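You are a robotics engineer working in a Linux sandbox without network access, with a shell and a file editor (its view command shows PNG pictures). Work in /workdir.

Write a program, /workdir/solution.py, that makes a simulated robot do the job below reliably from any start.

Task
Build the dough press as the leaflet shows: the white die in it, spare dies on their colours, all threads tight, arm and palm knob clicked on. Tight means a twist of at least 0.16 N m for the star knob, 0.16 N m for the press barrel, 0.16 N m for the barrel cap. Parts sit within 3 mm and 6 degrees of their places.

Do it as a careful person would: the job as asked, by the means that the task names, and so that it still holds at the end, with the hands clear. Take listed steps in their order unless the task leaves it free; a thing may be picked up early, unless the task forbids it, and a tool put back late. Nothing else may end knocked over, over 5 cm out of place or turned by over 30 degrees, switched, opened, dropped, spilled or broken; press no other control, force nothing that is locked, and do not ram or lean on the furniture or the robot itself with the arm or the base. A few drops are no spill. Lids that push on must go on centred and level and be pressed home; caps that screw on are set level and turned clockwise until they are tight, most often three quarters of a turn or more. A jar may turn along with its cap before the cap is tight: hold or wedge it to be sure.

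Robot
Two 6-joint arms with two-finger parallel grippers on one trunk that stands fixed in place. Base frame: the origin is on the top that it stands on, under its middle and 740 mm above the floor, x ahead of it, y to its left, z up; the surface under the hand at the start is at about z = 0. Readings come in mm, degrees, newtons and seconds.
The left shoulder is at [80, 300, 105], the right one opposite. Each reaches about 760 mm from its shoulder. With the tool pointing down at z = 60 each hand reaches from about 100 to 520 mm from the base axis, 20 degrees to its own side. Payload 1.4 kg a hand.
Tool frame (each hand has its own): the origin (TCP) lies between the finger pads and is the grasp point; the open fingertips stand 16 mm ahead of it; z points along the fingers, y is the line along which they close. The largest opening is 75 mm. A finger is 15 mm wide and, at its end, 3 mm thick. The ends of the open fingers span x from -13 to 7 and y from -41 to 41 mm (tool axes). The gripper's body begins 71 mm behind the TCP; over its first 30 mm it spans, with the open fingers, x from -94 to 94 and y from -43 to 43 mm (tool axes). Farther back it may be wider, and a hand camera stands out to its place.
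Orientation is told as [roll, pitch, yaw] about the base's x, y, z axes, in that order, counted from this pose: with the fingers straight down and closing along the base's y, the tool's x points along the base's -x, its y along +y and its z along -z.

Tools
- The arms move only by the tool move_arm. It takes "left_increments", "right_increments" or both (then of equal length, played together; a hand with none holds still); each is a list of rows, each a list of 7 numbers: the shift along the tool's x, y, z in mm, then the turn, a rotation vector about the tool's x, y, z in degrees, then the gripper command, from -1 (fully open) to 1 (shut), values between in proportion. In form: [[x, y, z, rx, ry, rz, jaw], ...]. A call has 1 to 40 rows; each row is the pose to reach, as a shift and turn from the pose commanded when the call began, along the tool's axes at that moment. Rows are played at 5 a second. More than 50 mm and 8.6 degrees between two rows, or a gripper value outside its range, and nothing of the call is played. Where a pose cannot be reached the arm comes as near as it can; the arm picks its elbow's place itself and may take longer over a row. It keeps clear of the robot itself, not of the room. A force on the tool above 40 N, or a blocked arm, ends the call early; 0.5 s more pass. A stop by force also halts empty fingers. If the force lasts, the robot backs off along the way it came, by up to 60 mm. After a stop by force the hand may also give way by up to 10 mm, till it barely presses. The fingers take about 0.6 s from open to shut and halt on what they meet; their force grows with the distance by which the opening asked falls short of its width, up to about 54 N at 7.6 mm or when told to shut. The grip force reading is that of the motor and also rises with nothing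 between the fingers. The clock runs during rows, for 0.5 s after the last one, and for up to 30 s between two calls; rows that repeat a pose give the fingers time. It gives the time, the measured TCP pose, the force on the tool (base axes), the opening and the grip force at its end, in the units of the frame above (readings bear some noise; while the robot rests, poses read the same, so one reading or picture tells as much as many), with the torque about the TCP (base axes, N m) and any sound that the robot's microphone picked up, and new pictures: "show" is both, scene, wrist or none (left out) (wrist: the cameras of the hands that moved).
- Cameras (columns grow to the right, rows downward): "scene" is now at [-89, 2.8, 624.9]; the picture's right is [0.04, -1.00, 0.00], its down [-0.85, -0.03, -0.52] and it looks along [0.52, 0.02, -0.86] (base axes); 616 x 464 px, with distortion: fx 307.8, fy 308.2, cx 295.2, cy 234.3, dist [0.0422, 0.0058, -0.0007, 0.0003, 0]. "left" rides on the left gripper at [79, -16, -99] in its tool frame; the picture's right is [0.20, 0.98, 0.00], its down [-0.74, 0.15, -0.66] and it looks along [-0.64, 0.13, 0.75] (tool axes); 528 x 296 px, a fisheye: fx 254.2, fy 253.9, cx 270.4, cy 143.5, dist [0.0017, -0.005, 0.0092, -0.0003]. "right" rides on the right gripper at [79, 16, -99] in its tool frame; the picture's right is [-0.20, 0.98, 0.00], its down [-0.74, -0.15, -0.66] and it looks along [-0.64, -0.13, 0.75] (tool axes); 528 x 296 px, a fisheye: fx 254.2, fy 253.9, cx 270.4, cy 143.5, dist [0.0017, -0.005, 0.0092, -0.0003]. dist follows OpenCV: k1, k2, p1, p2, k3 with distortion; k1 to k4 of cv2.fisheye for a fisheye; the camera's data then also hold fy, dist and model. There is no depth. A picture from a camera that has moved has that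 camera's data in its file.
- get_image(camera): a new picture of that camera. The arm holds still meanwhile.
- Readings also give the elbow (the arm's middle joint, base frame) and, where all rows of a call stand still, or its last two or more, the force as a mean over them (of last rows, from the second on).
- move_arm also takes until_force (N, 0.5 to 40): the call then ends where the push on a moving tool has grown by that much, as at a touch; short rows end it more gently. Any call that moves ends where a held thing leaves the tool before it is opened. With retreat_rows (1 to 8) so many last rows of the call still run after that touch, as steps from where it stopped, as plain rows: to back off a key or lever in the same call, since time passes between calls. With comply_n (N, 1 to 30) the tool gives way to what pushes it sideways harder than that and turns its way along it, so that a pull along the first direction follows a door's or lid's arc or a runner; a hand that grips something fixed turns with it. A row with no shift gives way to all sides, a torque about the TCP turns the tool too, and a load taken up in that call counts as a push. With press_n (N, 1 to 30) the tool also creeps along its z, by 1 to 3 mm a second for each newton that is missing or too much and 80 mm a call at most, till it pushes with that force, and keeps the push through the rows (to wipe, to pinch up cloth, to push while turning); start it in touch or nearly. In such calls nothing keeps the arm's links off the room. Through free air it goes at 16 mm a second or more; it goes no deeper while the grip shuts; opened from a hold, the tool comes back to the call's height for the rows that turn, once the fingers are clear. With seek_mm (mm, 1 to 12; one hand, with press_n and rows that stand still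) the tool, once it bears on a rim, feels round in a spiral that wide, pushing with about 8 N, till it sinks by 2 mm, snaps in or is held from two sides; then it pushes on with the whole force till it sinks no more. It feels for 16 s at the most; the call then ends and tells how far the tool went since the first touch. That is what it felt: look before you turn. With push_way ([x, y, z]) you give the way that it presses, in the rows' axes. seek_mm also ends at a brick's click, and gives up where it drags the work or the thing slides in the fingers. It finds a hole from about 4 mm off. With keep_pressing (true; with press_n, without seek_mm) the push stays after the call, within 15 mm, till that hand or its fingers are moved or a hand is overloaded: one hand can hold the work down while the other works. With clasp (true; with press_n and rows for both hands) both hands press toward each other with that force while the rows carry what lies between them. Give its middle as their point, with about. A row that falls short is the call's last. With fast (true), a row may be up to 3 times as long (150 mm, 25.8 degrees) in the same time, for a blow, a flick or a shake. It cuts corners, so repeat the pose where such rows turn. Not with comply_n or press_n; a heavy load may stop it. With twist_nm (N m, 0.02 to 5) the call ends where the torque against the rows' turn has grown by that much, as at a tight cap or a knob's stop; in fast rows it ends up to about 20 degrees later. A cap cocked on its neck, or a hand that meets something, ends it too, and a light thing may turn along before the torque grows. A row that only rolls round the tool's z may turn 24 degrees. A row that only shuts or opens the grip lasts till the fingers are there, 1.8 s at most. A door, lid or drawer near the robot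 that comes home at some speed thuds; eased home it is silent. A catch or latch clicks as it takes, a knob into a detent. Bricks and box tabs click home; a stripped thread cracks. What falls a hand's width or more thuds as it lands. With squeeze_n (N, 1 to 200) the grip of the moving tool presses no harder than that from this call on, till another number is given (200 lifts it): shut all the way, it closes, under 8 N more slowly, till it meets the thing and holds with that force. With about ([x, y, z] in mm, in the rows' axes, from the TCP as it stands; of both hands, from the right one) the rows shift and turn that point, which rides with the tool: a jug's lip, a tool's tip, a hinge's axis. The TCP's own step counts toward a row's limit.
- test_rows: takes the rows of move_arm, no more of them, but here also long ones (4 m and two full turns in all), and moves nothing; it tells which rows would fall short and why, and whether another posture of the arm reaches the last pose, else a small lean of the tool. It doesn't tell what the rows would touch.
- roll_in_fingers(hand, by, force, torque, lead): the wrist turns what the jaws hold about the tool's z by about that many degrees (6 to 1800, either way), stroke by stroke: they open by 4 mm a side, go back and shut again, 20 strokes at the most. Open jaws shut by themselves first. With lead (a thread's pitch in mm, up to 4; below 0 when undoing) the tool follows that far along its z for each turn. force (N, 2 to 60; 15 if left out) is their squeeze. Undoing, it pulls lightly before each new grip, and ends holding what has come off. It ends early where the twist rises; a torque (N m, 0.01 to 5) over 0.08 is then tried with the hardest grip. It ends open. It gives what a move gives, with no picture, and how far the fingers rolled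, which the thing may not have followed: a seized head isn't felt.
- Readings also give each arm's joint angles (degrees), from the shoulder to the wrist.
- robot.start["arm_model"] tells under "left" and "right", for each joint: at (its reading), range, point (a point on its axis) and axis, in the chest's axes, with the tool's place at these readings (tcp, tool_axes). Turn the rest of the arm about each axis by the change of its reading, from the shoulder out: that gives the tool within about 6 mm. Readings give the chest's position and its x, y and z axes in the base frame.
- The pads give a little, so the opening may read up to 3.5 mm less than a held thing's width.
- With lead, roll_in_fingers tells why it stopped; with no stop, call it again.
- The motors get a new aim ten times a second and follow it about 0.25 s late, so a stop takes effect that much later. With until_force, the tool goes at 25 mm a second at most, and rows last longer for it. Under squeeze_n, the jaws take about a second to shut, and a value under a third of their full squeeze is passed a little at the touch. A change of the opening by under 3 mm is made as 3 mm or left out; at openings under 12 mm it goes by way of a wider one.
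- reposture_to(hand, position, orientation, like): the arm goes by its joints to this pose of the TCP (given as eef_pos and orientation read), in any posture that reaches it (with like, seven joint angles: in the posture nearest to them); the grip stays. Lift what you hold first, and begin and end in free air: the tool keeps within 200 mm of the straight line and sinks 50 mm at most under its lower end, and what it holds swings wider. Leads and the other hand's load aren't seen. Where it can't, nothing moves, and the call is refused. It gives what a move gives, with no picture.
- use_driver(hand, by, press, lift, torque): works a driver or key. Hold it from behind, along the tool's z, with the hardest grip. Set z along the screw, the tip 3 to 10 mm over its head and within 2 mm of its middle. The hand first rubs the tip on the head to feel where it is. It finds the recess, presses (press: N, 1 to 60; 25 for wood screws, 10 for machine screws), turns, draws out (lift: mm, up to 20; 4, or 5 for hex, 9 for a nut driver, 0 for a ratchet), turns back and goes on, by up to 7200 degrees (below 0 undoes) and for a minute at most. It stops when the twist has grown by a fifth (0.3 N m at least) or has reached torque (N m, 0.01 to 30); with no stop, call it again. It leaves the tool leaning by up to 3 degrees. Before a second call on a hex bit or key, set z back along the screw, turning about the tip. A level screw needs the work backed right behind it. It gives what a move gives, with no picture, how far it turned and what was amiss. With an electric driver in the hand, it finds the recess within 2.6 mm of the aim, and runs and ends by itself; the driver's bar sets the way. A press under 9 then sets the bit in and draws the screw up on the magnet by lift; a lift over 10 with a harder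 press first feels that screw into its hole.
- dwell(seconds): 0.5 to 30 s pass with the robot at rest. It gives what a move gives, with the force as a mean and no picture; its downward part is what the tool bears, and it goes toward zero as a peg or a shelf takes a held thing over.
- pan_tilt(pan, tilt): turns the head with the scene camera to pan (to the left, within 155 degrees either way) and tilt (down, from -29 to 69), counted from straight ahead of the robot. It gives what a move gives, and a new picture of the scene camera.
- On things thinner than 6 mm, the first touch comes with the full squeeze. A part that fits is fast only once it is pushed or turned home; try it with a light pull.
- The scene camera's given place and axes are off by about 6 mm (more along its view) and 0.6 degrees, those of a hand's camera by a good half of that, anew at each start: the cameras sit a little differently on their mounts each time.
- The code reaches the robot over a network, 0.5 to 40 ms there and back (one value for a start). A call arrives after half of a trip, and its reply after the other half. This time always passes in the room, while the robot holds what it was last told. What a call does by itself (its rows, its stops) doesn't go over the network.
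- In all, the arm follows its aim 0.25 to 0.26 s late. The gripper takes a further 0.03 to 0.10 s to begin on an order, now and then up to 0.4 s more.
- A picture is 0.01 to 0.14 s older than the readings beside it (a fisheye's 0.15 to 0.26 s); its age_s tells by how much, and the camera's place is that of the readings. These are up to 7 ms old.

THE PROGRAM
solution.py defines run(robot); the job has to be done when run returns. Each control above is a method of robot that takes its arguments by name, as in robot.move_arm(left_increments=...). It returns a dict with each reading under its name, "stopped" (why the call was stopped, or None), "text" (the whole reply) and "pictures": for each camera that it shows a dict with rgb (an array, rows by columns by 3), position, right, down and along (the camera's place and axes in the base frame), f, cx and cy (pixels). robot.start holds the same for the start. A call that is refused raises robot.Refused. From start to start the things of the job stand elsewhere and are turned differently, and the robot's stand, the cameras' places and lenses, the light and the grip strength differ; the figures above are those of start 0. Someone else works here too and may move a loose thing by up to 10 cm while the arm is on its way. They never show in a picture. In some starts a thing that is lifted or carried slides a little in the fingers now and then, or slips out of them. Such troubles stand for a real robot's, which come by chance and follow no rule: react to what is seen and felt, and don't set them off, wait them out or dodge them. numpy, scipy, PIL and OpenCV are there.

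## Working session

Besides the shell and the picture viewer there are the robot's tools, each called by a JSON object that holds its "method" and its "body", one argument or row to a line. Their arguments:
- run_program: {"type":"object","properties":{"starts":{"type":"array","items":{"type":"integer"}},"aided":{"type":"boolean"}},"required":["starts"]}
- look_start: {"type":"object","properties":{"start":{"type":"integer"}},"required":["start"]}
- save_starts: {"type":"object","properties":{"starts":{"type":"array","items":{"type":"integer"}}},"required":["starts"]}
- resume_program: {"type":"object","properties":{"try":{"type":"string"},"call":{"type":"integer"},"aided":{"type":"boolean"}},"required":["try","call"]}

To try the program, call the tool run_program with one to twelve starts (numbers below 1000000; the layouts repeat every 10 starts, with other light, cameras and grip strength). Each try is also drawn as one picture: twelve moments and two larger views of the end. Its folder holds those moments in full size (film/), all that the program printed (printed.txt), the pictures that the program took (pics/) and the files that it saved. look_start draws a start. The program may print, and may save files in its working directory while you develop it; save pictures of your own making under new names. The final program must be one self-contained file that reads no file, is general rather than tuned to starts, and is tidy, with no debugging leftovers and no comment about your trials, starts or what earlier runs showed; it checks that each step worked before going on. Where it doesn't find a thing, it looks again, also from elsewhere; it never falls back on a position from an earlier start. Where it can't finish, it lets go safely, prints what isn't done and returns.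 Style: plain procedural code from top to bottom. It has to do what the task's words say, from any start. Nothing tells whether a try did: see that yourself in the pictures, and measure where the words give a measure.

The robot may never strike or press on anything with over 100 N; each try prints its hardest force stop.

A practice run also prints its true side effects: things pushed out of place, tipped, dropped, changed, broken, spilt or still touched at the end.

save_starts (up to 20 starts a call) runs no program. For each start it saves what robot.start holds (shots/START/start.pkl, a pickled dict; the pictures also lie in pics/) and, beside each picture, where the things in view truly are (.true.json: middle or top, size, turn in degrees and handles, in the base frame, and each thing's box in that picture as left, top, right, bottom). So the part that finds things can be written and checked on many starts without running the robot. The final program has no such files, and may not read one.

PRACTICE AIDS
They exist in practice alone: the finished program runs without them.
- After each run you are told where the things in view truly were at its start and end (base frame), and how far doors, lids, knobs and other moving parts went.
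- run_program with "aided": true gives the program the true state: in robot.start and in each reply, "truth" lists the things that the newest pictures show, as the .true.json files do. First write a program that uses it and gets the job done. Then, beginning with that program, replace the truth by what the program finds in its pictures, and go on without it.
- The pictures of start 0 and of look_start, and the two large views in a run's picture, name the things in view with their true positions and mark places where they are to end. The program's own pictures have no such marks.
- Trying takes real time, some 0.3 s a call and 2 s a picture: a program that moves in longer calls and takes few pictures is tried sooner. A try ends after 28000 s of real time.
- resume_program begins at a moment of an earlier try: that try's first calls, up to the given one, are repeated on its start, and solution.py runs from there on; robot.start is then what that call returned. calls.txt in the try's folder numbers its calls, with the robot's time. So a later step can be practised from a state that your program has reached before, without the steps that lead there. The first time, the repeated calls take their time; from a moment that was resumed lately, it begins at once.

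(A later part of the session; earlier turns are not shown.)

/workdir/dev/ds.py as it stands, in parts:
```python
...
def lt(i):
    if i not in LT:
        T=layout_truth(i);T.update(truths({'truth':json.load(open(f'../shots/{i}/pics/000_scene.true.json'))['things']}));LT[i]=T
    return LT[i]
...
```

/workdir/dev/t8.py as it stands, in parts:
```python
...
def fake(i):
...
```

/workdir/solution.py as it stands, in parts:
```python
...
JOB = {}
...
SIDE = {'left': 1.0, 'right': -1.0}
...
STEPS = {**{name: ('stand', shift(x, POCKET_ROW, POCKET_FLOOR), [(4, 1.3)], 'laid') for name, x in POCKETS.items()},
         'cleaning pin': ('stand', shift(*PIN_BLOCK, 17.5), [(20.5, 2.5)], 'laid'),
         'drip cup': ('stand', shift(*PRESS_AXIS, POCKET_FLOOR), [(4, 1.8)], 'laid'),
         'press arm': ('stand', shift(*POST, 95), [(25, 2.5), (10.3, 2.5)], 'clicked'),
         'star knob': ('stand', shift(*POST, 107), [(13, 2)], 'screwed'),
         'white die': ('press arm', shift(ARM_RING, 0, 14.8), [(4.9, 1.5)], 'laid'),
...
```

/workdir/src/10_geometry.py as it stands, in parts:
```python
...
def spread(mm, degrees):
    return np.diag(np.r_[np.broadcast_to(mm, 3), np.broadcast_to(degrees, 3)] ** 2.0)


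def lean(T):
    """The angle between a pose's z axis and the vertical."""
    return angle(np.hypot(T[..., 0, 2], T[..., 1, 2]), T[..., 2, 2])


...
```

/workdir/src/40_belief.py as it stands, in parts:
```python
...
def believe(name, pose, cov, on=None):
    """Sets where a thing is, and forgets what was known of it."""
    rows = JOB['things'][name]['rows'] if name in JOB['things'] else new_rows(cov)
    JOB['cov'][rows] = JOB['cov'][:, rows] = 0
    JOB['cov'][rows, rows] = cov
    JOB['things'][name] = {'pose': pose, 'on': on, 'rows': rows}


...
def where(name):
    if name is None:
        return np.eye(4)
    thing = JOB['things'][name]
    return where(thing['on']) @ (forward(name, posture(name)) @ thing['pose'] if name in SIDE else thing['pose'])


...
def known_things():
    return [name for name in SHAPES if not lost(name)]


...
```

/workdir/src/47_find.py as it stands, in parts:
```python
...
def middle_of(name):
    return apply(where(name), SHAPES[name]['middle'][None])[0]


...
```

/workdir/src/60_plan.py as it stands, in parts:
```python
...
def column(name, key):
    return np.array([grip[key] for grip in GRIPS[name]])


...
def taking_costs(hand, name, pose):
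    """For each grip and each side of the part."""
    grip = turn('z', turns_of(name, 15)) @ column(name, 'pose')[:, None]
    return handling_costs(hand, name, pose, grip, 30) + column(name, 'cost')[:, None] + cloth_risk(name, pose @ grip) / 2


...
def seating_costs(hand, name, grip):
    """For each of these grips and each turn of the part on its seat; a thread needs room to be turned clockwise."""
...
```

```bash
cd /workdir; cat src/65_seek.py src/70_handle.py src/80_run.py
```

```text
# ---------------------------------------------------------------- keeping track of the table

def find_anew(names, picture):
    """Looks for things afresh; those that the picture does not show are taken to be where they were."""
    before = {name: (thing['pose'], JOB['cov'][thing['rows'], thing['rows']].copy(), thing['on'])
              for name, thing in JOB['things'].items() if name in names}
    for name in names:
        lose(name)
    scan(picture, names)
    for name in names:
        if lost(name):
            believe(name, *before[name])
        elif name in JOB['done']:
            JOB['done'].remove(name)


def review(picture):
    """Follows the loose things that are no longer where they were."""
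    if spot('stand', picture, (0, NUDGED)) is False:
        find_anew(['stand'], picture)
    loose = [name for name in (*FIXTURES[1:], *STEPS) if not lost(name) and (JOB['things'][name]['on'] is None or name in POCKETS)]
    fits = {name: match(name, picture, spread(1.5, 1.5)) for name in loose if JOB['things'][name]['on'] not in SIDE}
    find_anew([name for name, seen in fits.items() if seen and seen['amount'] > 25 and seen['match'] < 0.55], picture)


def turn_head(pan, tilt):
    return take_in('scene', act('pan_tilt', pan=float(pan), tilt=float(tilt))['pictures']['scene'])


def look_over(picture):
    """Finds all that is lost in a picture of the head camera."""
    review(picture)
    scan(picture, ['stand'])
    if not lost('stand'):
        scan(picture, FIXTURES)
        scan(picture, STEPS)


def survey():
    """Raises the arms and looks over the whole table; the head ends facing the stand."""
    for hand in SIDE:
        park(hand)
    picture = turn_head(25, 58)
    look_over(picture)
    chart(picture)
    if any(map(lost, SHAPES)):
        look_over(turn_head(-22, 60))
    if lost('stand'):
        raise RuntimeError('the stand is not to be seen')
    look_over(turn_head(angle(*(middle_of('stand') - where('head')[:3, 3])[1::-1]) - 8, 57))


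def calibrate(hand):
    """Learns an arm's errors by looking at the stand from two places."""
    park(other_hand(hand))
    for along, near in ((-100, 260), (70, 200)):
        point = apply(where('stand'), np.array([[along * SIDE[hand], 0, PLATE_TOP]]))[0]
        watch(hand, point, ['stand'], hand + ' camera' if near < 250 else None, near)
        picture = look(hand)
        if not spot('stand', picture):
            forget_bends(hand, 1)
            raise RuntimeError('the %s hand does not see the stand where it was' % hand)
        spot(hand + ' board', picture, least=0.6)


def fold_napkin(near):
    """Pinches the napkin's edge next to a place and lays it back towards the napkin's middle."""
    cloth = JOB['napkin']
    edge = cloth[norm(cloth - near, axis=1).argmin()]
    way = np.r_[unit(cloth.mean(0) - edge), 0]
    inward, headings, tilts = (a.ravel() for a in np.meshgrid((35, 45, 55), np.arange(0, 360, 15), np.arange(0, 61, 10)))
    pinch = shift(*(np.r_[edge, 4] + inward[:, None] * way).T) @ turn('z', headings) @ turn('y', -tilts) @ DOWN @ shift(z=-15)
    stops = shift(*(np.outer((0, 0, 60, 60, 60), way) + np.outer((0, 60, 55, 30, 95), (0, 0, 1))).T) @ pinch[:, None]
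    hand = 'left' if edge[1] > 0 else 'right'
    costs = strain_of(hand, stops, 44) + (tilts / 30) ** 2 + ((inward - 40) / 12) ** 2 + whim(len(tilts))
    if costs.min() >= BARRED:
        raise RuntimeError('found no way to lay back the napkin')
    pinch, above, carried, laid, clear = stops[costs.argmin()]
    JOB[hand]['opening'] = 44.0
    travel(hand, joints_for(hand, above))
    glide(hand, pinch, 8, force=(0, 0, -1))
    if set_jaws(hand, 0, 20) < 20:
        glide(hand, above, rest=0)
        glide(hand, carried, rest=0)
        glide(hand, laid)
        above = clear
    set_jaws(hand, 55)
    glide(hand, above, rest=0)
    survey()


def seek(name):
    """Finds a lost part: with the head camera, then with the hands' cameras, and at last under the napkin."""
    if lost(name):
        survey()
    for aside in ((170, -110), (170, 110), (-90, 140), (-90, -140)):
        point = np.r_[np.clip(expected(name) + aside, TABLE[0] + 100, JOB['walls'] - 130), 10]
        hand = 'left' if point[1] > 0 else 'right'
        if lost(name):
            park(other_hand(hand))
            watch(hand, point, [], near=270)
            picture = look(hand)
            spot('stand', picture, (0, NUDGED))
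            scan(picture, [name])
    if lost(name) and JOB['not at'].pop(name, None) and JOB['tries'] % 2:
        survey()
    for _ in range(3):
        if lost(name) and napkin_gap(expected(name)) < 280:
            fold_napkin(expected(name))
    if lost(name):
        raise RuntimeError('the %s is not to be found' % name)


# ---------------------------------------------------------------- taking and leaving parts

def hand_over(name, to, cov):
    """From now on the thing goes with another."""
    T, _, known = relative(name, to)
    believe(name, T, known + cov, to)


def aim(name, pose):
    """The tool pose that brings a held part to a pose."""
    return pose @ inv(JOB['things'][name]['pose'])


def grasp(name, hand, grip):
    """Closes a hand on a part; tells whether the part was where it was thought to be."""
    park(other_hand(hand))
    JOB[hand]['opening'] = 75.0
    doubt(name, spread(1.5, 1))
    ready = backed_off(name, grip['pose'])
    for _ in range(3):
        travel(hand, joints_for(hand, where(name) @ ready), 3)
        picture = look(hand)
        if not spot(name, picture):
            JOB['not at'].setdefault(name, []).append(middle_of(name)[:2])
            lose(name)
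            scan(picture, [name])
            return False
        if norm((where(name) @ ready - where(hand))[:3, 3]) < 9:
            break
    JOB[hand]['opening'] = wide(name)
    glide(hand, where(name) @ ready @ shift(z=12), rest=0)
    glide(hand, where(name) @ grip['pose'])
    settle(hand, where(name) @ grip['pose'], 1.2, 2)
    width = set_jaws(hand, 0)
    if not -5 < width - grip['width'] < 3:
        doubt(name, SLID)
        raise RuntimeError('missed the %s' % name)
    JOB[hand]['held width'] = width
    off = untwist(relative(name, hand)[0] @ grip['pose']) * (1, 0, 1, 0, 1, 0)
    carry = adjoint(grip['pose'] @ shift(z=grip['depth']))
    believe(name, twist(off) @ inv(grip['pose']), carry @ spread((1.5, 0.3, 1.5), (0.6, 2.5, 1.5)) @ carry.T, hand)
    return True


def let_go(name, hand, on, cov):
    grip = inv(JOB['things'][name]['pose'])
    hand_over(name, on, cov)
    set_jaws(hand, wide(name))
    glide(hand, where(name) @ backed_off(name, grip), rest=3)


def study(name, cameras):
    """Looks at a part and at what it is to go on; tells whether the part is seen."""
    doubt(name, spread(0.3, 0.3))
    press_seen, part_seen = [], []
    for camera in cameras:
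        picture = look(camera)
        press_seen.append(spot('stand', picture, (0, NUDGED)))
        for other in ('press arm', 'barrel', 'plunger'):
            if other in JOB['done']:
                press_seen.append(spot(other, picture))
        part_seen.append(spot(name, picture, (0, SLID)))
    if False in press_seen and True not in press_seen:
        raise RuntimeError('the stand is not where it was')
    return any(part_seen)


def offset(name):
    """A part's place over its seat."""
    return (inv(seat_of(name)) @ where(name))[:3, 3]


def set_down(name, hand, place):
    grip = inv(JOB['things'][name]['pose'])
    places = place @ turn('z', turns_of(name, 10))
    place = places[handling_costs(hand, name, places, grip, 30).argmin()]
    travel(hand, joints_for(hand, aim(name, shift(z=25) @ place)), 3)
    spot(name, look(hand))
    glide(hand, aim(name, shift(z=5) @ place), rest=0)
    glide(hand, aim(name, shift(z=-2.5) @ place), 3)
    landed = where(name)
    let_go(name, hand, None, spread(1, 1))
    believe(name, shift(*landed[:2, 3], place[2, 3]) @ turn('z', angle(landed[1, 0], landed[0, 0])), spread((3, 3, 0.5), (1, 1, 2)))


def over_seat(name, heading, height, aside=(0, 0, 0)):
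    return aim(name, shift(*aside) @ seat_of(name) @ turn('z', heading) @ shift(z=height))


RASTER = [(0, 0)] + [(out, across * (-1) ** k) for k, (out, across) in enumerate(
    [(0, 1.5), (0, 1.5), (0.7, 1.5), (0.7, 2), (-0.7, 2), (-0.7, 2), (-1.4, 2), (-1.4, 2.5), (0, 2.5), (1.4, 2.5), (1.4, 2.5),
     (2.1, 2.5), (2.1, 3), (0.7, 3), (-0.7, 3), (-2.1, 3), (-2.1, 3), (-2.8, 3), (0, 3), (2.8, 3)])]


def feel_in(name, hand, heading, rim, sink):
    """Lowers the part past a rim; if it bears on it, slides it lightly to and fro till it sinks."""
    if offset(name)[2] > rim + 4:
        glide(hand, over_seat(name, heading, rim + 3), 8, rest=3)
        study(name, SIDE)
    settle(hand, over_seat(name, heading, rim + 2), 0.6, 2)
    glide(hand, over_seat(name, heading, rim - 4.5), 2, rest=3, force=(0, 0, -0.3))
    outward = unit((seat_of(name) - shift(60, 300 * SIDE[hand]))[:3, 3] * (1, 1, 0))
    drag = 0.8
    for k, (out, across) in enumerate(RASTER):
        study(name, SIDE if k % 4 == 0 else [other_hand(hand)])
        if offset(name)[2] < rim - sink:
            return
        aside = out * outward + across * np.cross([0, 0, 1], outward)
        way = unit((seat_of(name)[:3, 3] + aside - where(name)[:3, 3]) * (1, 1, 0))
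        glide(hand, over_seat(name, heading, offset(name)[2] - 2, aside), 2, rest=3, force=drag * way - (0, 0, 1))
        drag = np.clip(drag + 0.15 * (seat_of(name)[:3, 3] + aside - where(name)[:3, 3]) @ way, 0, 3)
    raise RuntimeError('the %s does not go in' % name)


def press(hand, force, rest=2):
    return glide(hand, shift(z=-0.5 * np.sign(force)) @ where(hand), rest=rest, force=(0, 0, -force))


def holder_of(name):
    return JOB['things'][name]['on'] if JOB['things'][name]['on'] in SIDE else None


def bring(name):
    """Takes a part, by way of the table if need be, into a hand that can seat it."""
    folds = 0
    for _ in range(8):
        if holder_of(name):
            return holder_of(name)
        seek(name)
        for hand in SIDE:
            if (where(hand)[1, 3] - where(name)[1, 3]) * SIDE[hand] < -60:
                park(hand)
        hand, grip, place = plan(name)
        if folds < 2 and cloth_risk(name, where(name) @ grip['pose']) > 0:
            folds += 1
            fold_napkin(middle_of(name)[:2])
            continue
        if name == 'barrel' and lean(where(name)) > 45 and watch(hand, middle_of(name), [name], near=220):
            find_anew([name], look(hand))
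            hand, grip, place = plan(name)
        if grasp(name, hand, grip):
            glide(hand, shift(z=30) @ where(hand), rest=0)
            if place is not None:
                set_down(name, hand, place)
    raise RuntimeError('could not get a good grip on the %s' % name)


def observe(name, hand, height):
    """Has the other hand watch a part's seat; tells whether the part is seen."""
    placed = watch(other_hand(hand), seat_of(name)[:3, 3] + (0, 0, height), [name, STEPS[name][0]], hand + ' camera')
    return study(name, [hand, other_hand(hand) if placed else 'scene'])


def line_up(name, hand):
    """Brings the held part over its seat; returns the turn in which it is to go on."""
    costs = seating_costs(hand, name, inv(JOB['things'][name]['pose'])[None])[0]
    if costs.min() >= BARRED:
        put_aside(hand)
        raise RuntimeError('the %s cannot be seated with this grip' % name)
    heading = turns_of(name, 10)[np.argmin(costs + whim(len(costs)))]
    travel(hand, joints_for(hand, over_seat(name, heading, hover(name))), 3)
    observe(name, hand, np.mean(STEPS[name][2], 0)[0])
    return heading


def put_aside(hand):
    """Sets down what a hand holds, at a free place."""
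    name, held = load_of(hand)
    places = free_places(name)
    costs = [handling_costs(hand, name, place @ turn('z', turns_of(name, 10)), inv(held), 30).min() for place in places]
    if not places or min(costs) >= BARRED:
        raise RuntimeError('found no place for the %s' % name)
    set_down(name, hand, places[np.argmin(costs)])


def lay_in(name, hand, heading):
    glide(hand, over_seat(name, heading, -1.5), 8)
    let_go(name, hand, STEPS[name][0], spread(1.5, 1.5))


def click_on(name, hand, heading):
    glide(hand, over_seat(name, heading, max(0, offset(name)[2] - 5)), 3, rest=0)
    for force in (5, 10, 16, 22, 28, 34):
        if 'heard' in press(hand, force)['text']:
            break
    relax(hand)
    let_go(name, hand, STEPS[name][0], spread(1.5, 1.5))
    doubt('stand', NUDGED / 4)


PITCHES = {'star knob': 1.5, 'barrel': 2.0, 'barrel cap': 2.0}
FIRM = 0.42


def swing(name, hand, grip, headings, heights, pace=56, **options):
    """Turns the tool about the seat's axis, from one heading and height to another."""
    poses = seat_of(name) @ turn('z', np.linspace(*headings, 30)) @ shift(z=np.linspace(*heights, 30)) @ grip
    return steer(hand, paced(hand, joints_for(hand, poses), pace), **options)


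def stroke_ends(name, hand, grip, heading):
    """The headings between which the hand can turn the part."""
    ends = []
    for way in (1, -1):
        headings = heading + way * np.arange(0, 220, 5.0)
        poses = seat_of(name) @ turn('z', headings) @ shift(z=[[0], [8]]) @ grip
        costs = strain_of(hand, poses[..., None, :, :], wide(name), name).max(0)
        ends.append(headings[max(0, np.cumprod(costs < 15).sum() - 1)])
    return ends


def screw_on(name, hand, heading):
    """Turns the part in strokes till the twist rises, and then makes sure that it is tight."""
    parent, seat = STEPS[name][:2]
    press(hand, 2)
    press(hand, 4, 3)
    study(name, SIDE)
    park(other_hand(hand))
    grip, height = inv(JOB['things'][name]['pose']), offset(name)[2]
    first, last = stroke_ends(name, hand, grip, heading)
    start, torque, to_go = heading, 0, 1.5 * 360 * max(height, 4) / PITCHES[name]
    believe(name, seat @ shift(z=height), spread((0.4, 0.4, 2), 0.7), parent)
    while True:
        set_jaws(hand, 0, 22)
        lower = max(0, height - PITCHES[name] * (start - last) / 360)
        reply = swing(name, hand, grip, (start, last), (height, lower), 22, rest=1, force=(0, 0, -1), twist_nm=0.25)
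        held = inv(seat_of(name)) @ where(hand) @ inv(grip)
        end = last + (angle(held[1, 0], held[0, 0]) - last + 90) % 360 - 90
        height, to_go = np.interp(end, (last, start), (lower, height)), to_go - max(start - end, 40)
        if reply['stopped'] or reply[hand + '_wrist_torque'][2] > 0.25:
            set_jaws(hand, 0)
            for _ in range(5):
                reply = swing(name, hand, grip, (end, end - 1.5), (height, height), force=(0, 0, -1))
                end, torque = end - 1.5, reply[hand + '_wrist_torque'][2]
                if torque > FIRM:
                    break
            relax(hand)
        set_jaws(hand, wide(name))
        if torque > FIRM or to_go < 0:
            break
        start = first
        swing(name, hand, grip, (end, start), (height, height), rest=0)
    swing(name, hand, grip, (end, heading), (height, height), rest=0)
    glide(hand, seat_of(name) @ turn('z', heading) @ shift(z=height) @ backed_off(name, grip), rest=3)
    JOB['things'][name]['pose'] = seat @ shift(z=height)
    doubt('stand', NUDGED / 4)
    if torque < FIRM:
        raise RuntimeError('the %s does not get tight' % name)
    observe(name, hand, SHAPES[name]['middle'][2] / 2)


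FASTEN = {'laid': lay_in, 'clicked': click_on, 'screwed': screw_on}


# ---------------------------------------------------------------- the job

def engaged(name):
    """Whether a part is past the last rim on its way, and only has to be made fast."""
    parent, _, rims, fastening = STEPS[name]
    return fastening != 'laid' and JOB['things'][name]['on'] == parent and norm(offset(name)[:2]) < 3 and offset(name)[2] < rims[-1][0] - 1


def take_hold_again(name):
    """Grips a part on its seat; returns the hand and the part's turn."""
    costs = {hand: seating_costs(hand, name, column(name, 'pose')) + (2 * column(name, 'cost') + column(name, 'seating'))[:, None]
             for hand in SIDE}
    hand = min(SIDE, key=lambda hand: costs[hand].min())
    style, k = np.unravel_index(costs[hand].argmin(), costs[hand].shape)
    heading = turns_of(name, 10)[k]
    JOB['things'][name]['pose'] = STEPS[name][1] @ turn('z', heading) @ shift(z=offset(name)[2])
    if costs[hand].min() >= BARRED or not grasp(name, hand, GRIPS[name][style]):
        raise RuntimeError('cannot take hold of the %s again' % name)
    return hand, heading


def check_seat(name):
    """Makes sure that a part that was let go sits in its place."""
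    parent, seat = STEPS[name][:2]
    if not study(name, SIDE) and not study(name, ['scene']):
        find_anew([name], look('scene'))
    T = inv(seat_of(name)) @ where(name)
    allowed = 2 + 0.5 * JOB['tries']
    if norm(T[:2, 3]) > allowed or abs(T[2, 3]) > allowed or lean(T) > 2.2 * allowed:
        raise RuntimeError('the %s is not in its place' % name)
    believe(name, seat @ turn('z', angle(T[1, 0], T[0, 0])), spread(0.4, (0.4, 0.4, 0.7)), parent)


def fit_part(name):
    _, _, rims, fastening = STEPS[name]
    if engaged(name):
        hand, heading = take_hold_again(name)
    else:
        hand = bring(name)
        heading = line_up(name, hand)
        for rim, sink in rims:
            feel_in(name, hand, heading, rim, sink)
    FASTEN[fastening](name, hand, heading)
    check_seat(name)
    JOB['done'].append(name)


def withdraw(hand):
    """Gets a hand clear of the work: a held part goes straight up, empty fingers open and go straight back."""
    load = load_of(hand)
    if abs(posture(hand) - PARKED).max() < 8:
        return
    if JOB[hand]['adrift']:
        anchor(hand)
    relax(hand)
    if load:
        over = offset(load[0])
        glide(hand, shift(z=max(10, hover(load[0]) - over[2]) if norm(over[:2]) < 15 else 10) @ where(hand))
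    else:
        set_jaws(hand, min(75, JOB['reading'][hand + '_opening'] + 18))
        if room(hand, posture(hand), JOB[hand]['opening']) < 20:
            glide(hand, where(hand) @ shift(z=-45))


def attempt(action, *arguments):
    """Carries out an action; tells whether it went well."""
    try:
        action(*arguments)
    except (RuntimeError, JOB['robot'].Refused) as trouble:
        print('trouble:', trouble)
        return False
    return True


def persist(action, *arguments):
    """Tries an action several times, with the hands withdrawn and the table looked over in between."""
    for tries in range(5):
        JOB['tries'] = tries
        if attempt(action, *arguments):
            JOB['tries'] = 0
            return True
        for hand in SIDE:
            attempt(withdraw, hand)
            forget_bends(hand, 0.1)
        attempt(survey)
        for hand in SIDE:
            if load_of(hand) and tries:
                attempt(put_aside, hand)
    return False


def run(robot):
    JOB.update(robot=robot, reading=robot.start)
    start_belief()
    for hand in SIDE:
        spot(hand, take_in(hand, robot.start['pictures'][hand]))
    picture = take_in('scene', robot.start['pictures']['scene'])
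    for names in (FIXTURES[:1], FIXTURES):
        scan(picture, names)
    going = persist(survey) and all(persist(calibrate, hand) for hand in ('right', 'left'))
    for _ in range(len(STEPS) + 5):
        review(look('scene'))
        to_do = [name for name in STEPS if name not in JOB['done']]
        if not going or not to_do:
            break
        going = persist(fit_part, to_do[0])
    for hand in SIDE:
        if load_of(hand):
            attempt(put_aside, hand)
        attempt(park, hand)
    print('not done: ' + ', '.join(to_do) if to_do else 'the dough press is built')
```

```bash
cd /workdir; cat dev/hooks.py dev/build.py dev/t8.py dev/sim.py dev/ds.py dev/lib.py
```

```text
# ================= DEV ONLY
import pickle, time, traceback, os
np.set_printoptions(precision=1,suppress=True,linewidth=220)
DEV={'n':0,'log':open('log.txt','w'),'pics':[],'t0':time.time(),'truth':{},'k':0}
TRUE={'dough press stand':'stand','dough press leaflet':'leaflet','die board':'left board','press parts board':'right board','steel drip cup':'drip cup','press plunger':'plunger','press barrel':'barrel',**{c+' press die':c+' die' for c in('red','yellow','green','blue','white')}}
def log(*a):
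    print('[%d %.0fs]'%(DEV['n'],JOB['reading']['time']),*a,file=DEV['log']);DEV['log'].flush()
def say(*a): log(*a);print('[%d]'%DEV['n'],*a)
def true_pose(n,t):
    R=turn('z',t['yaw']+(90 if n=='leaflet' else 0));c=t['centre']
    if n in('stand','leaflet','left board','right board'): return shift(c[0],c[1],0)@R
    return shift(*c)@R@shift(-53.5*(n=='press arm'),0,-t['size'][2]/2)
def brief(T): return '(%.1f %.1f %.1f | %.1f %.1f yaw %.1f)'%(*T[:3,3],np.degrees(T[0,2]),np.degrees(T[1,2]),angle(T[1,0],T[0,0]))
_act=act
def act(control,**k):
    DEV['n']+=1
    r=_act(control,**k)
    for t in r.get('truth') or []: DEV['truth'][TRUE.get(t['name'],t['name'])]=dict(t,n=DEV['n'])
    extra=[l for l in r['text'].split('\n') if not l.startswith(('time:','left_','right_','chest','head pan','left joints','right joints')) and l.strip()]
    if control!='get_image':
        h=k.get('hand') or ('left' if 'left_increments' in k else 'right')
        o={a:(np.round(b,2).tolist() if a in('push_way','about') else b) for a,b in k.items() if 'increments' not in a and a not in('hand','position','orientation')}
        log('  ',control[:4],h[0],len(k.get(h+'_increments',[])),o or '',where(h)[:3,3],'e',JOB[h]['motors'].round(0),'F',r[h+'_wrist_force'],r[h+'_wrist_torque'],'op',r[h+'_opening'],' / '.join(extra)[:400])
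    return r
_look=look
def look(camera):
    p=_look(camera);p['fits']=[];p['n']=DEV['n'];flush_pics();DEV['pics'].append(p)
    pickle.dump(({k:v for k,v in JOB.items() if k!='robot' and k!='reading'},{k:v for k,v in JOB['reading'].items() if k!='pictures'},{k:p[k] for k in p if k not in('smooth','channels','level','ridges','fits','maps')},DEV['truth']),open('v%03d.pkl'%DEV['n'],'wb'))
    return p
def flush_pics():
    for p in DEV['pics']:
        im=cv2.resize(np.ascontiguousarray(p['rgb'][...,::-1]),None,fx=2,fy=2,interpolation=cv2.INTER_CUBIC)
        for f in p['fits']:
            for u,g in zip(f['pixels'],f['hits']):
                x,y=np.round((u+.5)*2-.5).astype(int)
                if 0<=x<im.shape[1]-1 and 0<=y<im.shape[0]-1: im[y:y+2,x:x+2]=(0,255,0) if g>.4 else (255,0,255)
        cv2.imwrite('v%03d.jpg'%p['n'],im[::-1,::-1] if p['model']=='fisheye' else im)
    DEV['pics']=[]
_match=match
def match(name,picture,*a,**k):
    f=_match(name,picture,*a,**k);DEV['last']=f
    if f: picture.setdefault('fits',[]).append(f)
    return f
_spot=spot
def spot(name,picture,*a,**k):
    before=relative(name,picture['camera'])[0];r=_spot(name,picture,*a,**k);f=DEV['last']
    d=untwist(inv(before)@relative(name,picture['camera'])[0]);t=DEV['truth'].get(name);e=''
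    if t and t['n']==picture.get('n'):
        c=apply(where(name),np.array([[53.5*(name=='press arm'),0,t['size'][2]/2]]))[0];e='err %s tilt %.0f/%s'%(c-t['centre'],lean(where(name)),t.get('tilt',0))
    log('spot',name,picture['camera'][:5],r,'m %.2f n %d s %.1f'%(f['match'],f['amount'],f['strain']) if f else '','d',d,e)
    return r
def snapshot(tag):
    pickle.dump({k:v for k,v in JOB.items() if k!='robot' and k!='reading'},open('snap%03d.pkl'%DEV['n'],'wb'));log('SNAP',tag)
def cheat(robot):
    JOB.update(robot=robot,reading=robot.start,failed={},done=[]);JOB['left bound']=700.0;start_belief()
    for h in SIDE: spot(h,take_in(h,robot.start['pictures'][h]))
    for t in robot.start['truth']: DEV['truth'][TRUE.get(t['name'],t['name'])]=dict(t,n=0)
    for h in SIDE: park(h)
    for pan in (24,-24): act('pan_tilt',pan=pan,tilt=60)
    retruth()
    JOB['left bound']=max(450,max(where(n)[1,3] for n in known_things() if 'board' not in n))+55
HEAD={1:-123,2:-170,3:-46,4:73,5:12,6:79,7:45,8:-66,9:120}
def retruth():
    for n,t in DEV['truth'].items():
        if n in SHAPES and n not in JOB['done']:
            P=true_pose(n,t);cov=spread((3,3,1),(1.5,1.5,2))
            if t.get('tilt',0)>3: cov=spread(3,(12,12,3))
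            if n=='cleaning pin':P=shift(*t['centre'][:2],8.5)
            if n in('stand','leaflet','left board','right board'): cov=spread((2,2,.3),(.15,.15,1))
            believe(n,P,cov)
def guarded(f):
    def run(robot):
        try: f(robot)
        except Exception: say(traceback.format_exc()[-900:])
        flush_pics();pickle.dump(DEV.get('steers'),open('steers.pkl','wb'));say('real %.0f s, sim %.0f s, cpu %.0f s'%(time.time()-DEV['t0'],JOB['reading']['time'],time.process_time()))
    return run
def calib(h):
    for az,xy in ((0,(330,200)),(30,(300,330))):
        T=shift(xy[0],xy[1]*SIDE[h]+40*(h=='right'),165)@turn('z',SIDE[h]*(-35+az))@turn('y',-15)@DOWN
        travel(h,joints_for(h,T),3);p=look(h)
        for n in ('stand',h+' board'): spot(n,p)
    park(h)
_glide=glide
def glide(hand,T,*a,**k):
    r=_glide(hand,T,*a,**k);l=load_of(hand)
    if l and norm(offset(l[0])[:2])<12:
        S=seat_of(l[0]);w=inv(S)@T@l[1]
        log('      want',w[:3,3],'got',offset(l[0]),'tilt',np.degrees((inv(S)@where(l[0]))[:2,2]),'f',np.array(k.get('force',0)),'lead',JOB[hand]['command']-JOB[hand]['motors'])
    return r
def seen(name): 
    t=DEV['truth'].get(name,{});return '%s c=%s yaw %s tilt %s (call %s)'%(name,t.get('centre'),t.get('yaw'),t.get('tilt'),t.get('n'))
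_swing=swing
def swing(name,h,grip,hs,*c,**k):
    A=seat_of(name);r=_swing(name,h,grip,hs,*c,**k);a,b=hs
    w=inv(A@turn('z',b))@where(h)@inv(grip)
    if b<a and 'force' in k: log('      swing %.0f short %.1f'%(b-a,angle(w[1,0],w[0,0])),w[:3,3],'h %.1f'%c[0][1],'tq',r[h+'_wrist_torque'],'grip',r[h+'_grip_force'],'STOP' if r['stopped'] else '')
    return r
_study=study
def study(name,cameras):
    _study(name,cameras);T=inv(seat_of(name))@where(name);c=relative(name,STEPS[name][0])[2]
    log('  == STUDY',name,offset(name),'tilt',np.degrees(T[:2,2]),'sd',np.sqrt(np.diag(c))[:3].round(2).tolist(),seen(name))
_steer=steer
def steer(hand,way,rest=2,force=(0,0,0),**k):
    a=JOB[hand];m0=a['motors'].copy();sag=a['sag'].copy();r=_steer(hand,way,rest,force,**k);l=load_of(hand)
    DEV.setdefault('steers',[]).append(dict(n=DEV['n'],hand=hand,way=np.array(way),m0=m0,m=a['motors'],c=a['command'],push=a['push'],sag=sag,rest=rest,force=np.array(force),load=l,u=lead_for(hand,posture(hand),(0,0,1))-lead_for(hand,posture(hand),0),q=posture(hand)))
    if 0:
        hd=np.sign(np.array(way[-1])-way[-3]);ok=abs(np.array(way[-1])-way[-3])>.5;u=lead_for(hand,posture(hand),(0,0,1))-a['push']
        res=a['command']-a['motors']-hd*LAG-sag;w=u*ok
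        if (w@u)>.02: log('      WEIGHT',l[0],'%.2f +- %.2f'%(res@w/(w@u),.2/np.sqrt(w@u)))
    return r
"""build.py final | build.py exp.py [snapshot.pkl]"""
import glob,sys,base64,zlib,pickle
s=''.join(open(f).read() for f in sorted(glob.glob('/workdir/src/*.py'))).rstrip()+'\n'
if sys.argv[1]!='final':
    s+=open('/workdir/dev/hooks.py').read()
    if len(sys.argv)>2:
        b=base64.b64encode(zlib.compress(open(sys.argv[2],'rb').read())).decode()
        s+=f"import base64,zlib\ndef restore(robot):\n    JOB.update(pickle.loads(zlib.decompress(base64.b64decode('{b}'))),robot=robot,reading=robot.start);DEV['n']={int(sys.argv[2][-7:-4])}\n"
    s+=open(sys.argv[1]).read()
open('/workdir/solution.py','w').write(s);compile(s,'solution.py','exec');print(len(s.split('\n')),'lines')
from ds import *
SV,ST,LTS=pickle.load(open('/tmp/ds.pkl','rb'))
def fake(i):
    f='/tmp/fake%d.pkl'%i
    if not os.path.exists(f):
        for j,(s,c,st,r,p,Tp) in enumerate([d for d in SV if d[1]=='scene'][2*i:2*i+2]):
            if j==0: setup(r,st)
            pic=take_in(c,p);look_over(pic)
            if j==0: chart(pic)
        pickle.dump(JOB,open(f,'wb'))
    JOB.clear();JOB.update(pickle.load(open(f,'rb')))
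    for h in SIDE: JOB[h]['motors']=JOB[h]['command']=PARKED.copy()
    for n,c in ((('green die',(521,532)),) if i==4 else (('white die',(553,441)),) if i==6 else ()): believe(n,shift(*c),spread(1,1))
def dry():
    out=[]
    for n in STEPS:
        s=n.replace(' die','').replace('barrel cap','cap').replace('cleaning ','').replace('drip ','').replace('press ','').replace(' knob','')+':'
        for k in range(3):
            try: h,g,pl=plan(n)
            except RuntimeError as e: s+='FAIL';break
            G=g['pose'];s+='%s%d'%(h[0].upper(),round(angle(np.hypot(G[0,2],G[1,2]),-G[2,2])*np.sign(G[2,0])*-1))+'r'*(g['width']==66)+'/%.0f'%handling_costs(h,n,where(n),G[None],30)[0]+'N'*int(cloth_risk(n,where(n)@G)>0)
            if pl is None: s+='/%.0f'%seating_costs(h,n,G[None]).min();break
            s+='>';believe(n,pl,spread(1,1))
        believe(n,STEPS[n][1],spread(1,1),STEPS[n][0]);out.append(s)
    return ' '.join(out)
if __name__=='__main__':
  for i in map(int,sys.argv[1]):
    fake(i);t=time.time()
    if len(sys.argv)>2: JOB['things']['stand']['pose']=shift(*eval(sys.argv[2])[:2])@where('stand')@turn('z',eval(sys.argv[2])[2])
    print(i,dry(),'%.0fs'%(time.time()-t),flush=True)
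"""dry run of solution.py with an ideal kinematic robot and blind vision (finds crashes)"""
import sys,pickle,os,glob,numpy as np
v=sys.argv[1];os.makedirs('/tmp/dry',exist_ok=True);J,R,P,T=pickle.load(open(v,'rb'));os.chdir('/tmp/dry')
G={};exec(compile(open('/workdir/solution.py').read(),'solution.py','exec'),G)
from scipy.spatial.transform import Rotation
class Robot:
    class Refused(Exception): pass
    def __init__(s):
        s.r=dict(R);s.start=dict(R,pictures={});s.T={};s.n=0
        for h in('left','right'):
            a,b,c=R[h+'_orientation'];s.T[h]=G['shift'](*R[h+'_eef_pos'])@G['turn']('z',c)@G['turn']('y',b)@G['turn']('x',a)@G['DOWN']
    def out(s,**k):
        for h in s.T: s.r[h+'_eef_pos']=s.T[h][:3,3].tolist();s.r[h+'_orientation']=Rotation.from_matrix((s.T[h]@G['DOWN'])[:3,:3]).as_euler('xyz',degrees=True).tolist()
        return dict(s.r,text='heard: snap',stopped=None,truth=[],**k)
    def move_arm(s,**k):
        for h in s.T:
            if h+'_increments' in k:
                w=np.array(k[h+'_increments']);s.T[h]=s.T[h]@G['twist'](w[-1,:6]);s.r['time']+=.2*len(w)+.5
                o=(1-w[-1,6])*37.5
                was=s.__dict__.get(h);s.__dict__[h]=o<1
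                if o<1 and was: o=s.r[h+'_opening']
                elif o<1:
                    n=min((n for n in G["GRIPS"] if n in G["JOB"]["things"] and n not in G["JOB"]["done"] or n=="barrel cap"),key=lambda n:np.linalg.norm(G['apply'](G['where'](n),G['SHAPES'][n]['middle'][None])[0]-s.T[h][:3,3]));o=G['GRIPS'][n]['width']-1
                s.r[h+'_opening']=o;s.n+=1;s.r[h+'_wrist_torque']=[0,0,.5*(s.n%20>12)]
        return s.out()
    def reposture_to(s,**k): return s.out()
    def pan_tilt(s,**k): return s.out(pictures={'scene':P})
    def get_image(s,camera): return {'pictures':{camera:P},'text':'','stopped':None}
def match(name,picture,leeway):
    T=G['relative'](name,picture['camera'])[0];G['_m'](name,picture,leeway) if 0 else 0
    return {'pose':T,'information':np.eye(6),'pull':np.zeros(6),'match':.9,'amount':50,'strain':0,'pixels':np.zeros((1,2)),'hits':np.ones(1)}
G['_match']=match
G['run'](Robot())
from lib import *
HEAD={1:-123,2:-170,3:-46,4:73,5:12,6:79,7:45,8:-66,9:120}
def setup(r,start):
    JOB.clear();JOB.update(reading=start);start_belief();JOB['reading']=r
    for h in SIDE: JOB[h]['motors']=JOB[h]['command']=JOB[h]['seen at']=inverse(h,read_pose(h)) if abs(inverse(h,read_pose(h))-np.delete(r[h+'_joint angles'],2)).max()<5 else np.array(np.delete(r[h+'_joint angles'],2))
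def tpose(i,n,t):
    P=true_pose(n,t)
    if n=='cleaning pin':P=shift(*t['centre'][:2],8.5)
    if n=='barrel' and t.get('tilt',0)>45:P=shift(*t['centre'])@turn('z',HEAD[i])@turn('y',93)@shift(z=-42.5)
    return P
LT={}
def lt(i):
    if i not in LT:
        T=layout_truth(i);T.update(truths({'truth':json.load(open(f'../shots/{i}/pics/000_scene.true.json'))['things']}));LT[i]=T
    return LT[i]
def starts():
    for s in [*range(20),*range(100,120)]:
        r=pickle.load(open(f'../shots/{s}/start.pkl','rb'))
        for c in ('scene','left','right'):
            yield s,c,r,r,r['pictures'][c],truths({'truth':json.load(open(f'../shots/{s}/pics/000_{c}.true.json'))['things']})
def surveys():
    for i,run in enumerate(SURVEY):
        st=pickle.load(open(f'../shots/{i}/start.pkl','rb'))
        for p in load(run):
            if p['cam']!='scene':
                st={'pictures':{h:p for h in SIDE},**{k:v for k,v in p['r'].items() if k!='pictures'}}
                o='left' if p['cam']=='right' else 'right'
                for k in('_eef_pos','_orientation'): st[o+k]=st[p['cam']+k]
            else: st=pickle.load(open(f'../shots/{i}/start.pkl','rb'))
            yield 20+i,p['cam'],st,p['r'],{k:v for k,v in p.items() if k not in('r','truth')},p['truth']
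import glob,pickle,sys,time,json,os
for _f in sorted(glob.glob('/workdir/src/*.py')): exec(compile(open(_f).read(),_f,'exec'))
from mont import mont
np.set_printoptions(precision=2,suppress=True,linewidth=200)
TRUE={'dough press stand':'stand','dough press leaflet':'leaflet','die board':'left board','press parts board':'right board','steel drip cup':'drip cup','press plunger':'plunger','press barrel':'barrel',**{c+' press die':c+' die' for c in('red','yellow','green','blue','white')}}
def truths(r): return {TRUE.get(t['name'],t['name']):t for t in r.get('truth',[])}
def true_pose(n,t):
    R=turn('z',t['yaw']+(90 if n=='leaflet' else 0));c=t['centre']
    if n in('stand','leaflet','left board','right board'): return shift(c[0],c[1],0)@R
    return shift(*c)@R@shift(-53.5*(n=='press arm'),0,-t['size'][2]/2)
def load(run):
    L=pickle.load(open(glob.glob(f'/workdir/runs/{run}*/log.pkl')[0],'rb'));out=[];last=None
    for k,l in enumerate(L):
        r=l[2]
        if 'left_eef_pos' in r:last=r
        for c,p in r.get('pictures',{}).items(): out.append(dict(p,cam=c,r=last,k=k+1,truth=truths(r)))
    return out
def draw(pic,fits,k=2,flip=True):
    im=cv2.resize(np.ascontiguousarray(pic['rgb'][...,::-1]),None,fx=k,fy=k,interpolation=cv2.INTER_CUBIC)
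    for f in filter(None,fits):
        for u,g in zip(f['pixels'],f['hits']):
            x,y=np.round((u+.5)*k-.5).astype(int)
            if x>=0 and y>=0: im[max(y-(k>2),0):y+1,max(x-(k>2),0):x+1]=(0,255,0) if g>.4 else (255,0,255)
    return im[::-1,::-1].copy() if pic['model']=='fisheye' and flip else im
def crop(pic,f,out=200,k=4,pad=8):
    im=draw(pic,[f],k,False);u=(f['pixels']+.5)*k;c=(u.max(0)+u.min(0))/2;w=int((u.max(0)-u.min(0)).max()+2*pad*k)
    im=cv2.resize(cv2.getRectSubPix(im,(w,w),tuple(map(float,c))),(out,out),interpolation=cv2.INTER_AREA)
    return im[::-1,::-1].copy() if pic['model']=='fisheye' else im
SURVEY=['006_start20']+[f'007_start2{k}' for k in range(1,6)]+[f'008_start2{k}' for k in range(6,10)]
def layout_truth(i):
    T={}
    for p in load(SURVEY[i]):
        for n,t in p['truth'].items(): T[n]=t
    return T
```

```bash
cd /workdir/dev; export OMP_NUM_THREADS=1; cat > t12.py <<'EOF'
from t8 import *
for i,n in ((0,'blue die'),(2,'blue die'),(1,'green die'),(5,'green die'),(2,'press arm'),(8,'press arm'),(8,'barrel cap')):
    fake(i)
    for m in STEPS:
        if m==n: break
        believe(m,STEPS[m][1],spread(1,1),STEPS[m][0])
    T=where(n);t=lt(i).get(n,{})
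    print(i,n,T[:3,3],'lean %.1f'%lean(T),'truth',t.get('centre'),t.get('tilt'),'walls',JOB['walls'])
    near=sorted((norm(middle_of(m)[:2]-middle_of(n)[:2]),m) for m in known_things() if m!=n)[:4]
    print('   near',[(m,round(d)) for d,m in near])
    for h in SIDE:
        c=taking_costs(h,n,T);s=seating_costs(h,n,column(n,'pose')).min(1)
        print('  ',h,'take',c.min(1).round(0),'seat',s.round(0))
EOF
python3 t12.py
```

```text
0 blue die [386.3  318.2   -5.66] lean 9.6 truth [377.0, 312.0, 14.0] 0 walls [639.22 691.45]
   near [('left board', 141), ('white die', 151), ('holder', 201), ('cleaning pin', 203)]
   left take [1003. 1001. 1001. 1000. 1000. 1000. 1001. 1001. 1003.] seat [9. 7. 5. 3. 2. 3. 5. 6. 8.]
   right take [1003. 1001. 1001. 1000. 1000. 1000. 1001. 1001. 1003.] seat [1000.    7.    5.    3.    1.    3.    5.    7.    9.]
2 blue die [347.95 674.49  -2.43] lean 15.5 truth [357.0, 679.0, 14.0] 0 walls [680.22 823.17]
   near [('left board', 137), ('drip cup', 139), ('cleaning pin', 246), ('holder', 248)]
   left take [1003. 1001. 1001. 1000. 1000. 1000. 1001. 1001. 1003.] seat [8. 6. 4. 3. 1. 3. 5. 7. 8.]
   right take [1003. 1001. 1001. 1000. 1000. 1000. 1001. 1001. 1003.] seat [9. 7. 5. 4. 3. 3. 5. 6. 8.]
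1 green die [279.97 503.29   0.59] lean 8.1 truth [274.0, 502.0, 14.0] 0 walls [637.34 685.23]
   near [('left board', 130), ('drip cup', 164), ('cleaning pin', 229), ('holder', 230)]
   left take [1003. 1001. 1001. 1000. 1000. 1000. 1001. 1001. 1003.] seat [10.  6.  5.  3.  1.  3.  5.  6.  8.]
   right take [1003. 1001. 1001. 1000. 1000. 1000. 1001. 1001. 1003.] seat [9. 7. 5. 3. 1. 3. 5. 6. 8.]
5 green die [380.79 303.6   -5.54] lean 7.2 truth [371.0, 299.0, 14.0] 0 walls [638.43 683.99]
   near [('white die', 80), ('left board', 141), ('drip cup', 170), ('holder', 195)]
   left take [1003. 1001. 1001. 1000. 1000. 1000. 1001. 1001. 1003.] seat [9. 6. 5. 3. 1. 3. 5. 7. 8.]
   right take [1003. 1001. 1001. 1000. 1000. 1000. 1001. 1001. 1003.] seat [9. 7. 5. 3. 1. 3. 5. 6. 8.]
2 press arm [433.39  34.63   3.1 ] lean 4.4 truth [434.0, 90.0, 16.0] 5 walls [680.22 823.17]
   near [('cleaning pin', 116), ('plunger', 137), ('drip cup', 164), ('white die', 165)]
   left take [1052. 1003. 1001. 1001. 1001. 1001. 1000. 1000. 1000. 1029. 1000. 1035. 1001. 1041. 1001. 1046. 1003. 1050. 1003. 1431. 1040. 1003. 1003. 1052. 1046. 1003. 1003. 1003. 1001. 1082. 1027. 1001. 1001.
 1042. 1032. 1001. 1001. 1001. 1032. 1026. 1019. 1000. 1000. 1037. 1026. 1018. 1025. 1032. 1042. 1033. 1001. 1001. 1001. 1001. 1037. 1027. 1036. 1044. 1054. 1045. 1003. 1003. 1003. 1003. 1003. 1035.
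 1044. 1054.] seat [1000. 1000. 1000. 1000. 1000.    4.    4.    3.    3.    3.    4.    4. 1000. 1000. 1000. 1000. 1000. 1000.    2. 1000. 1000. 1000. 1000. 1000. 1000. 1000. 1070. 1000.    1.    5. 1000. 1000. 1000.
 1000. 1000.    2. 1000. 1000.    5.    4.    3.    3.    3.    3.    3.    4. 1000. 1000. 1000. 1000.    2.    0.    0.    1. 1000. 1000. 1000. 1000. 1000. 1000.    6.    1.    0.    1. 1000. 1000.
 1000. 1000.]
   right take [1003. 1003. 1001. 1001. 1001. 1001. 1000. 1000. 1000. 1000. 1000. 1000. 1036. 1001. 1042. 1001. 1047. 1003. 1003. 1003. 1003. 1003. 1003. 1003. 1003. 1003. 1003. 1003. 1001. 1001. 1001. 1001. 1001.
 1001. 1001. 1001. 1001. 1001. 1000. 1000. 1000. 1000. 1000. 1000. 1000. 1000. 1000. 1000. 1001. 1001. 1001. 1001. 1001. 1001. 1001. 1001. 1001. 1001. 1053. 1043. 1032. 1003. 1003. 1003. 1003. 1003.
 1003. 1003.] seat [1000. 1000. 1000. 1000. 1000. 1000. 1000. 1000. 1000. 1000. 1000. 1000. 1000. 1000. 1000. 1000. 1000. 1000. 1000. 1000. 1000. 1000. 1000. 1000. 1000. 1000. 1000. 1000. 1000. 1000. 1000. 1000. 1000.
 1000. 1000. 1000. 1000. 1000. 1000. 1000. 1000. 1000. 1000. 1000. 1000. 1000. 1000. 1000. 1000. 1000. 1000. 1000. 1000. 1000. 1000. 1000. 1000. 1000. 1000. 1000. 1000. 1000. 1000.    0.    0.    0.
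 1000. 1000.]
8 press arm [ 374.87 -182.86    5.72] lean 5.3 truth [427.0, -177.0, 16.0] 5 walls [642.76 681.44]
   near [('star knob', 89), ('barrel', 133), ('right board', 154), ('palm knob', 170)]
   left take [1003. 1172. 1001. 1001. 1001. 1001. 1000. 1000. 1000. 1000. 1000. 1000. 1001. 1001. 1001. 1001. 1003. 1003. 1003. 1003. 1003. 1003. 1003. 1003. 1003. 1003. 1003. 1003. 1001. 1001. 1001. 1001. 1001.
 1001. 1001. 1001. 1001. 1001. 1000. 1000. 1000. 1000. 1000. 1000. 1000. 1000. 1000. 1000. 1001. 1001. 1001. 1001. 1001. 1001. 1001. 1001. 1001. 1001. 1003. 1003. 1003. 1003. 1003. 1003. 1003. 1003.
 1003. 1003.] seat [1000.    2. 1000.    2. 1000.    2. 1000.    4.    3. 1000.    1. 1000.    1. 1000.    1. 1000.    1. 1000. 1000. 1000. 1000. 1000. 1000. 1000. 1070. 1000. 1000. 1000. 1000. 1000. 1000. 1000. 1000.
 1000.    2. 1000. 1000. 1000.    4.    4. 1000. 1000. 1000.    4.    4. 1000. 1000. 1000. 1000.    1.    0.    0.    0. 1000. 1000. 1000. 1000. 1000. 1000.    3.    2.    0.    0. 1000. 1000. 1000.
 1000. 1000.]
   right take [1003. 1003. 1001. 1001. 1001. 1001. 1000. 1000. 1015. 1000. 1015. 1000. 1019. 1001. 1024. 1001. 1028. 1003. 1003. 1003. 1003. 1003. 1003. 1512. 1003. 1003. 1003. 1003. 1001. 1001. 1001. 1001. 1001.
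 1265. 1001. 1001. 1001. 1001. 1026. 1000. 1000. 1000. 1000. 1000. 1000. 1000. 1000. 1000. 1119. 1074. 1046. 1027. 1037. 1001. 1001. 1001. 1001. 1001. 1191. 1098. 1031. 1037. 1047. 1003. 1003. 1003.
 1003. 1003.] seat [1000. 1000. 1000. 1000. 1000. 1000. 1000. 1000. 1000. 1000. 1000. 1000. 1000. 1000. 1000.    0. 1000.    0. 1000. 1000. 1000.    5. 1000. 1000. 1000. 1000. 1000. 1000. 1000. 1000. 1000. 1000. 1000.
 1000. 1000. 1000. 1000. 1000. 1000. 1000. 1000. 1000. 1000. 1000. 1000. 1000. 1000. 1000. 1000. 1000. 1000. 1000. 1000.    0.    0.    0.    1. 1000. 1000. 1000. 1000. 1000. 1000.    0.    0.    0.
    1. 1000.]
8 barrel cap [ 134.19 -153.01   -3.48] lean 7.2 truth [131.0, -150.0, 13.0] 9 walls [642.76 681.44]
   near [('right board', 153), ('blue die', 158), ('cleaning pin', 195), ('green die', 222)]
   left take [1003. 1001. 1001. 1000. 1000. 1000. 1001. 1001. 1003. 1009. 1006. 1004. 1004. 1006. 1009.] seat [1010. 2004. 2004. 2004. 2004. 2004. 1000.    2.    0. 1013. 1008. 1008.    1.    1.    2.]
   right take [1003. 1001. 1001. 1000. 1000. 1000. 1001. 1001. 1003. 1009. 1006. 1004. 1004. 1006. 1009.] seat [2004. 2004. 2004. 2004. 2004. 2004. 1002. 1000.    0. 1013. 1008. 1009.    0.    1.    1.]
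```

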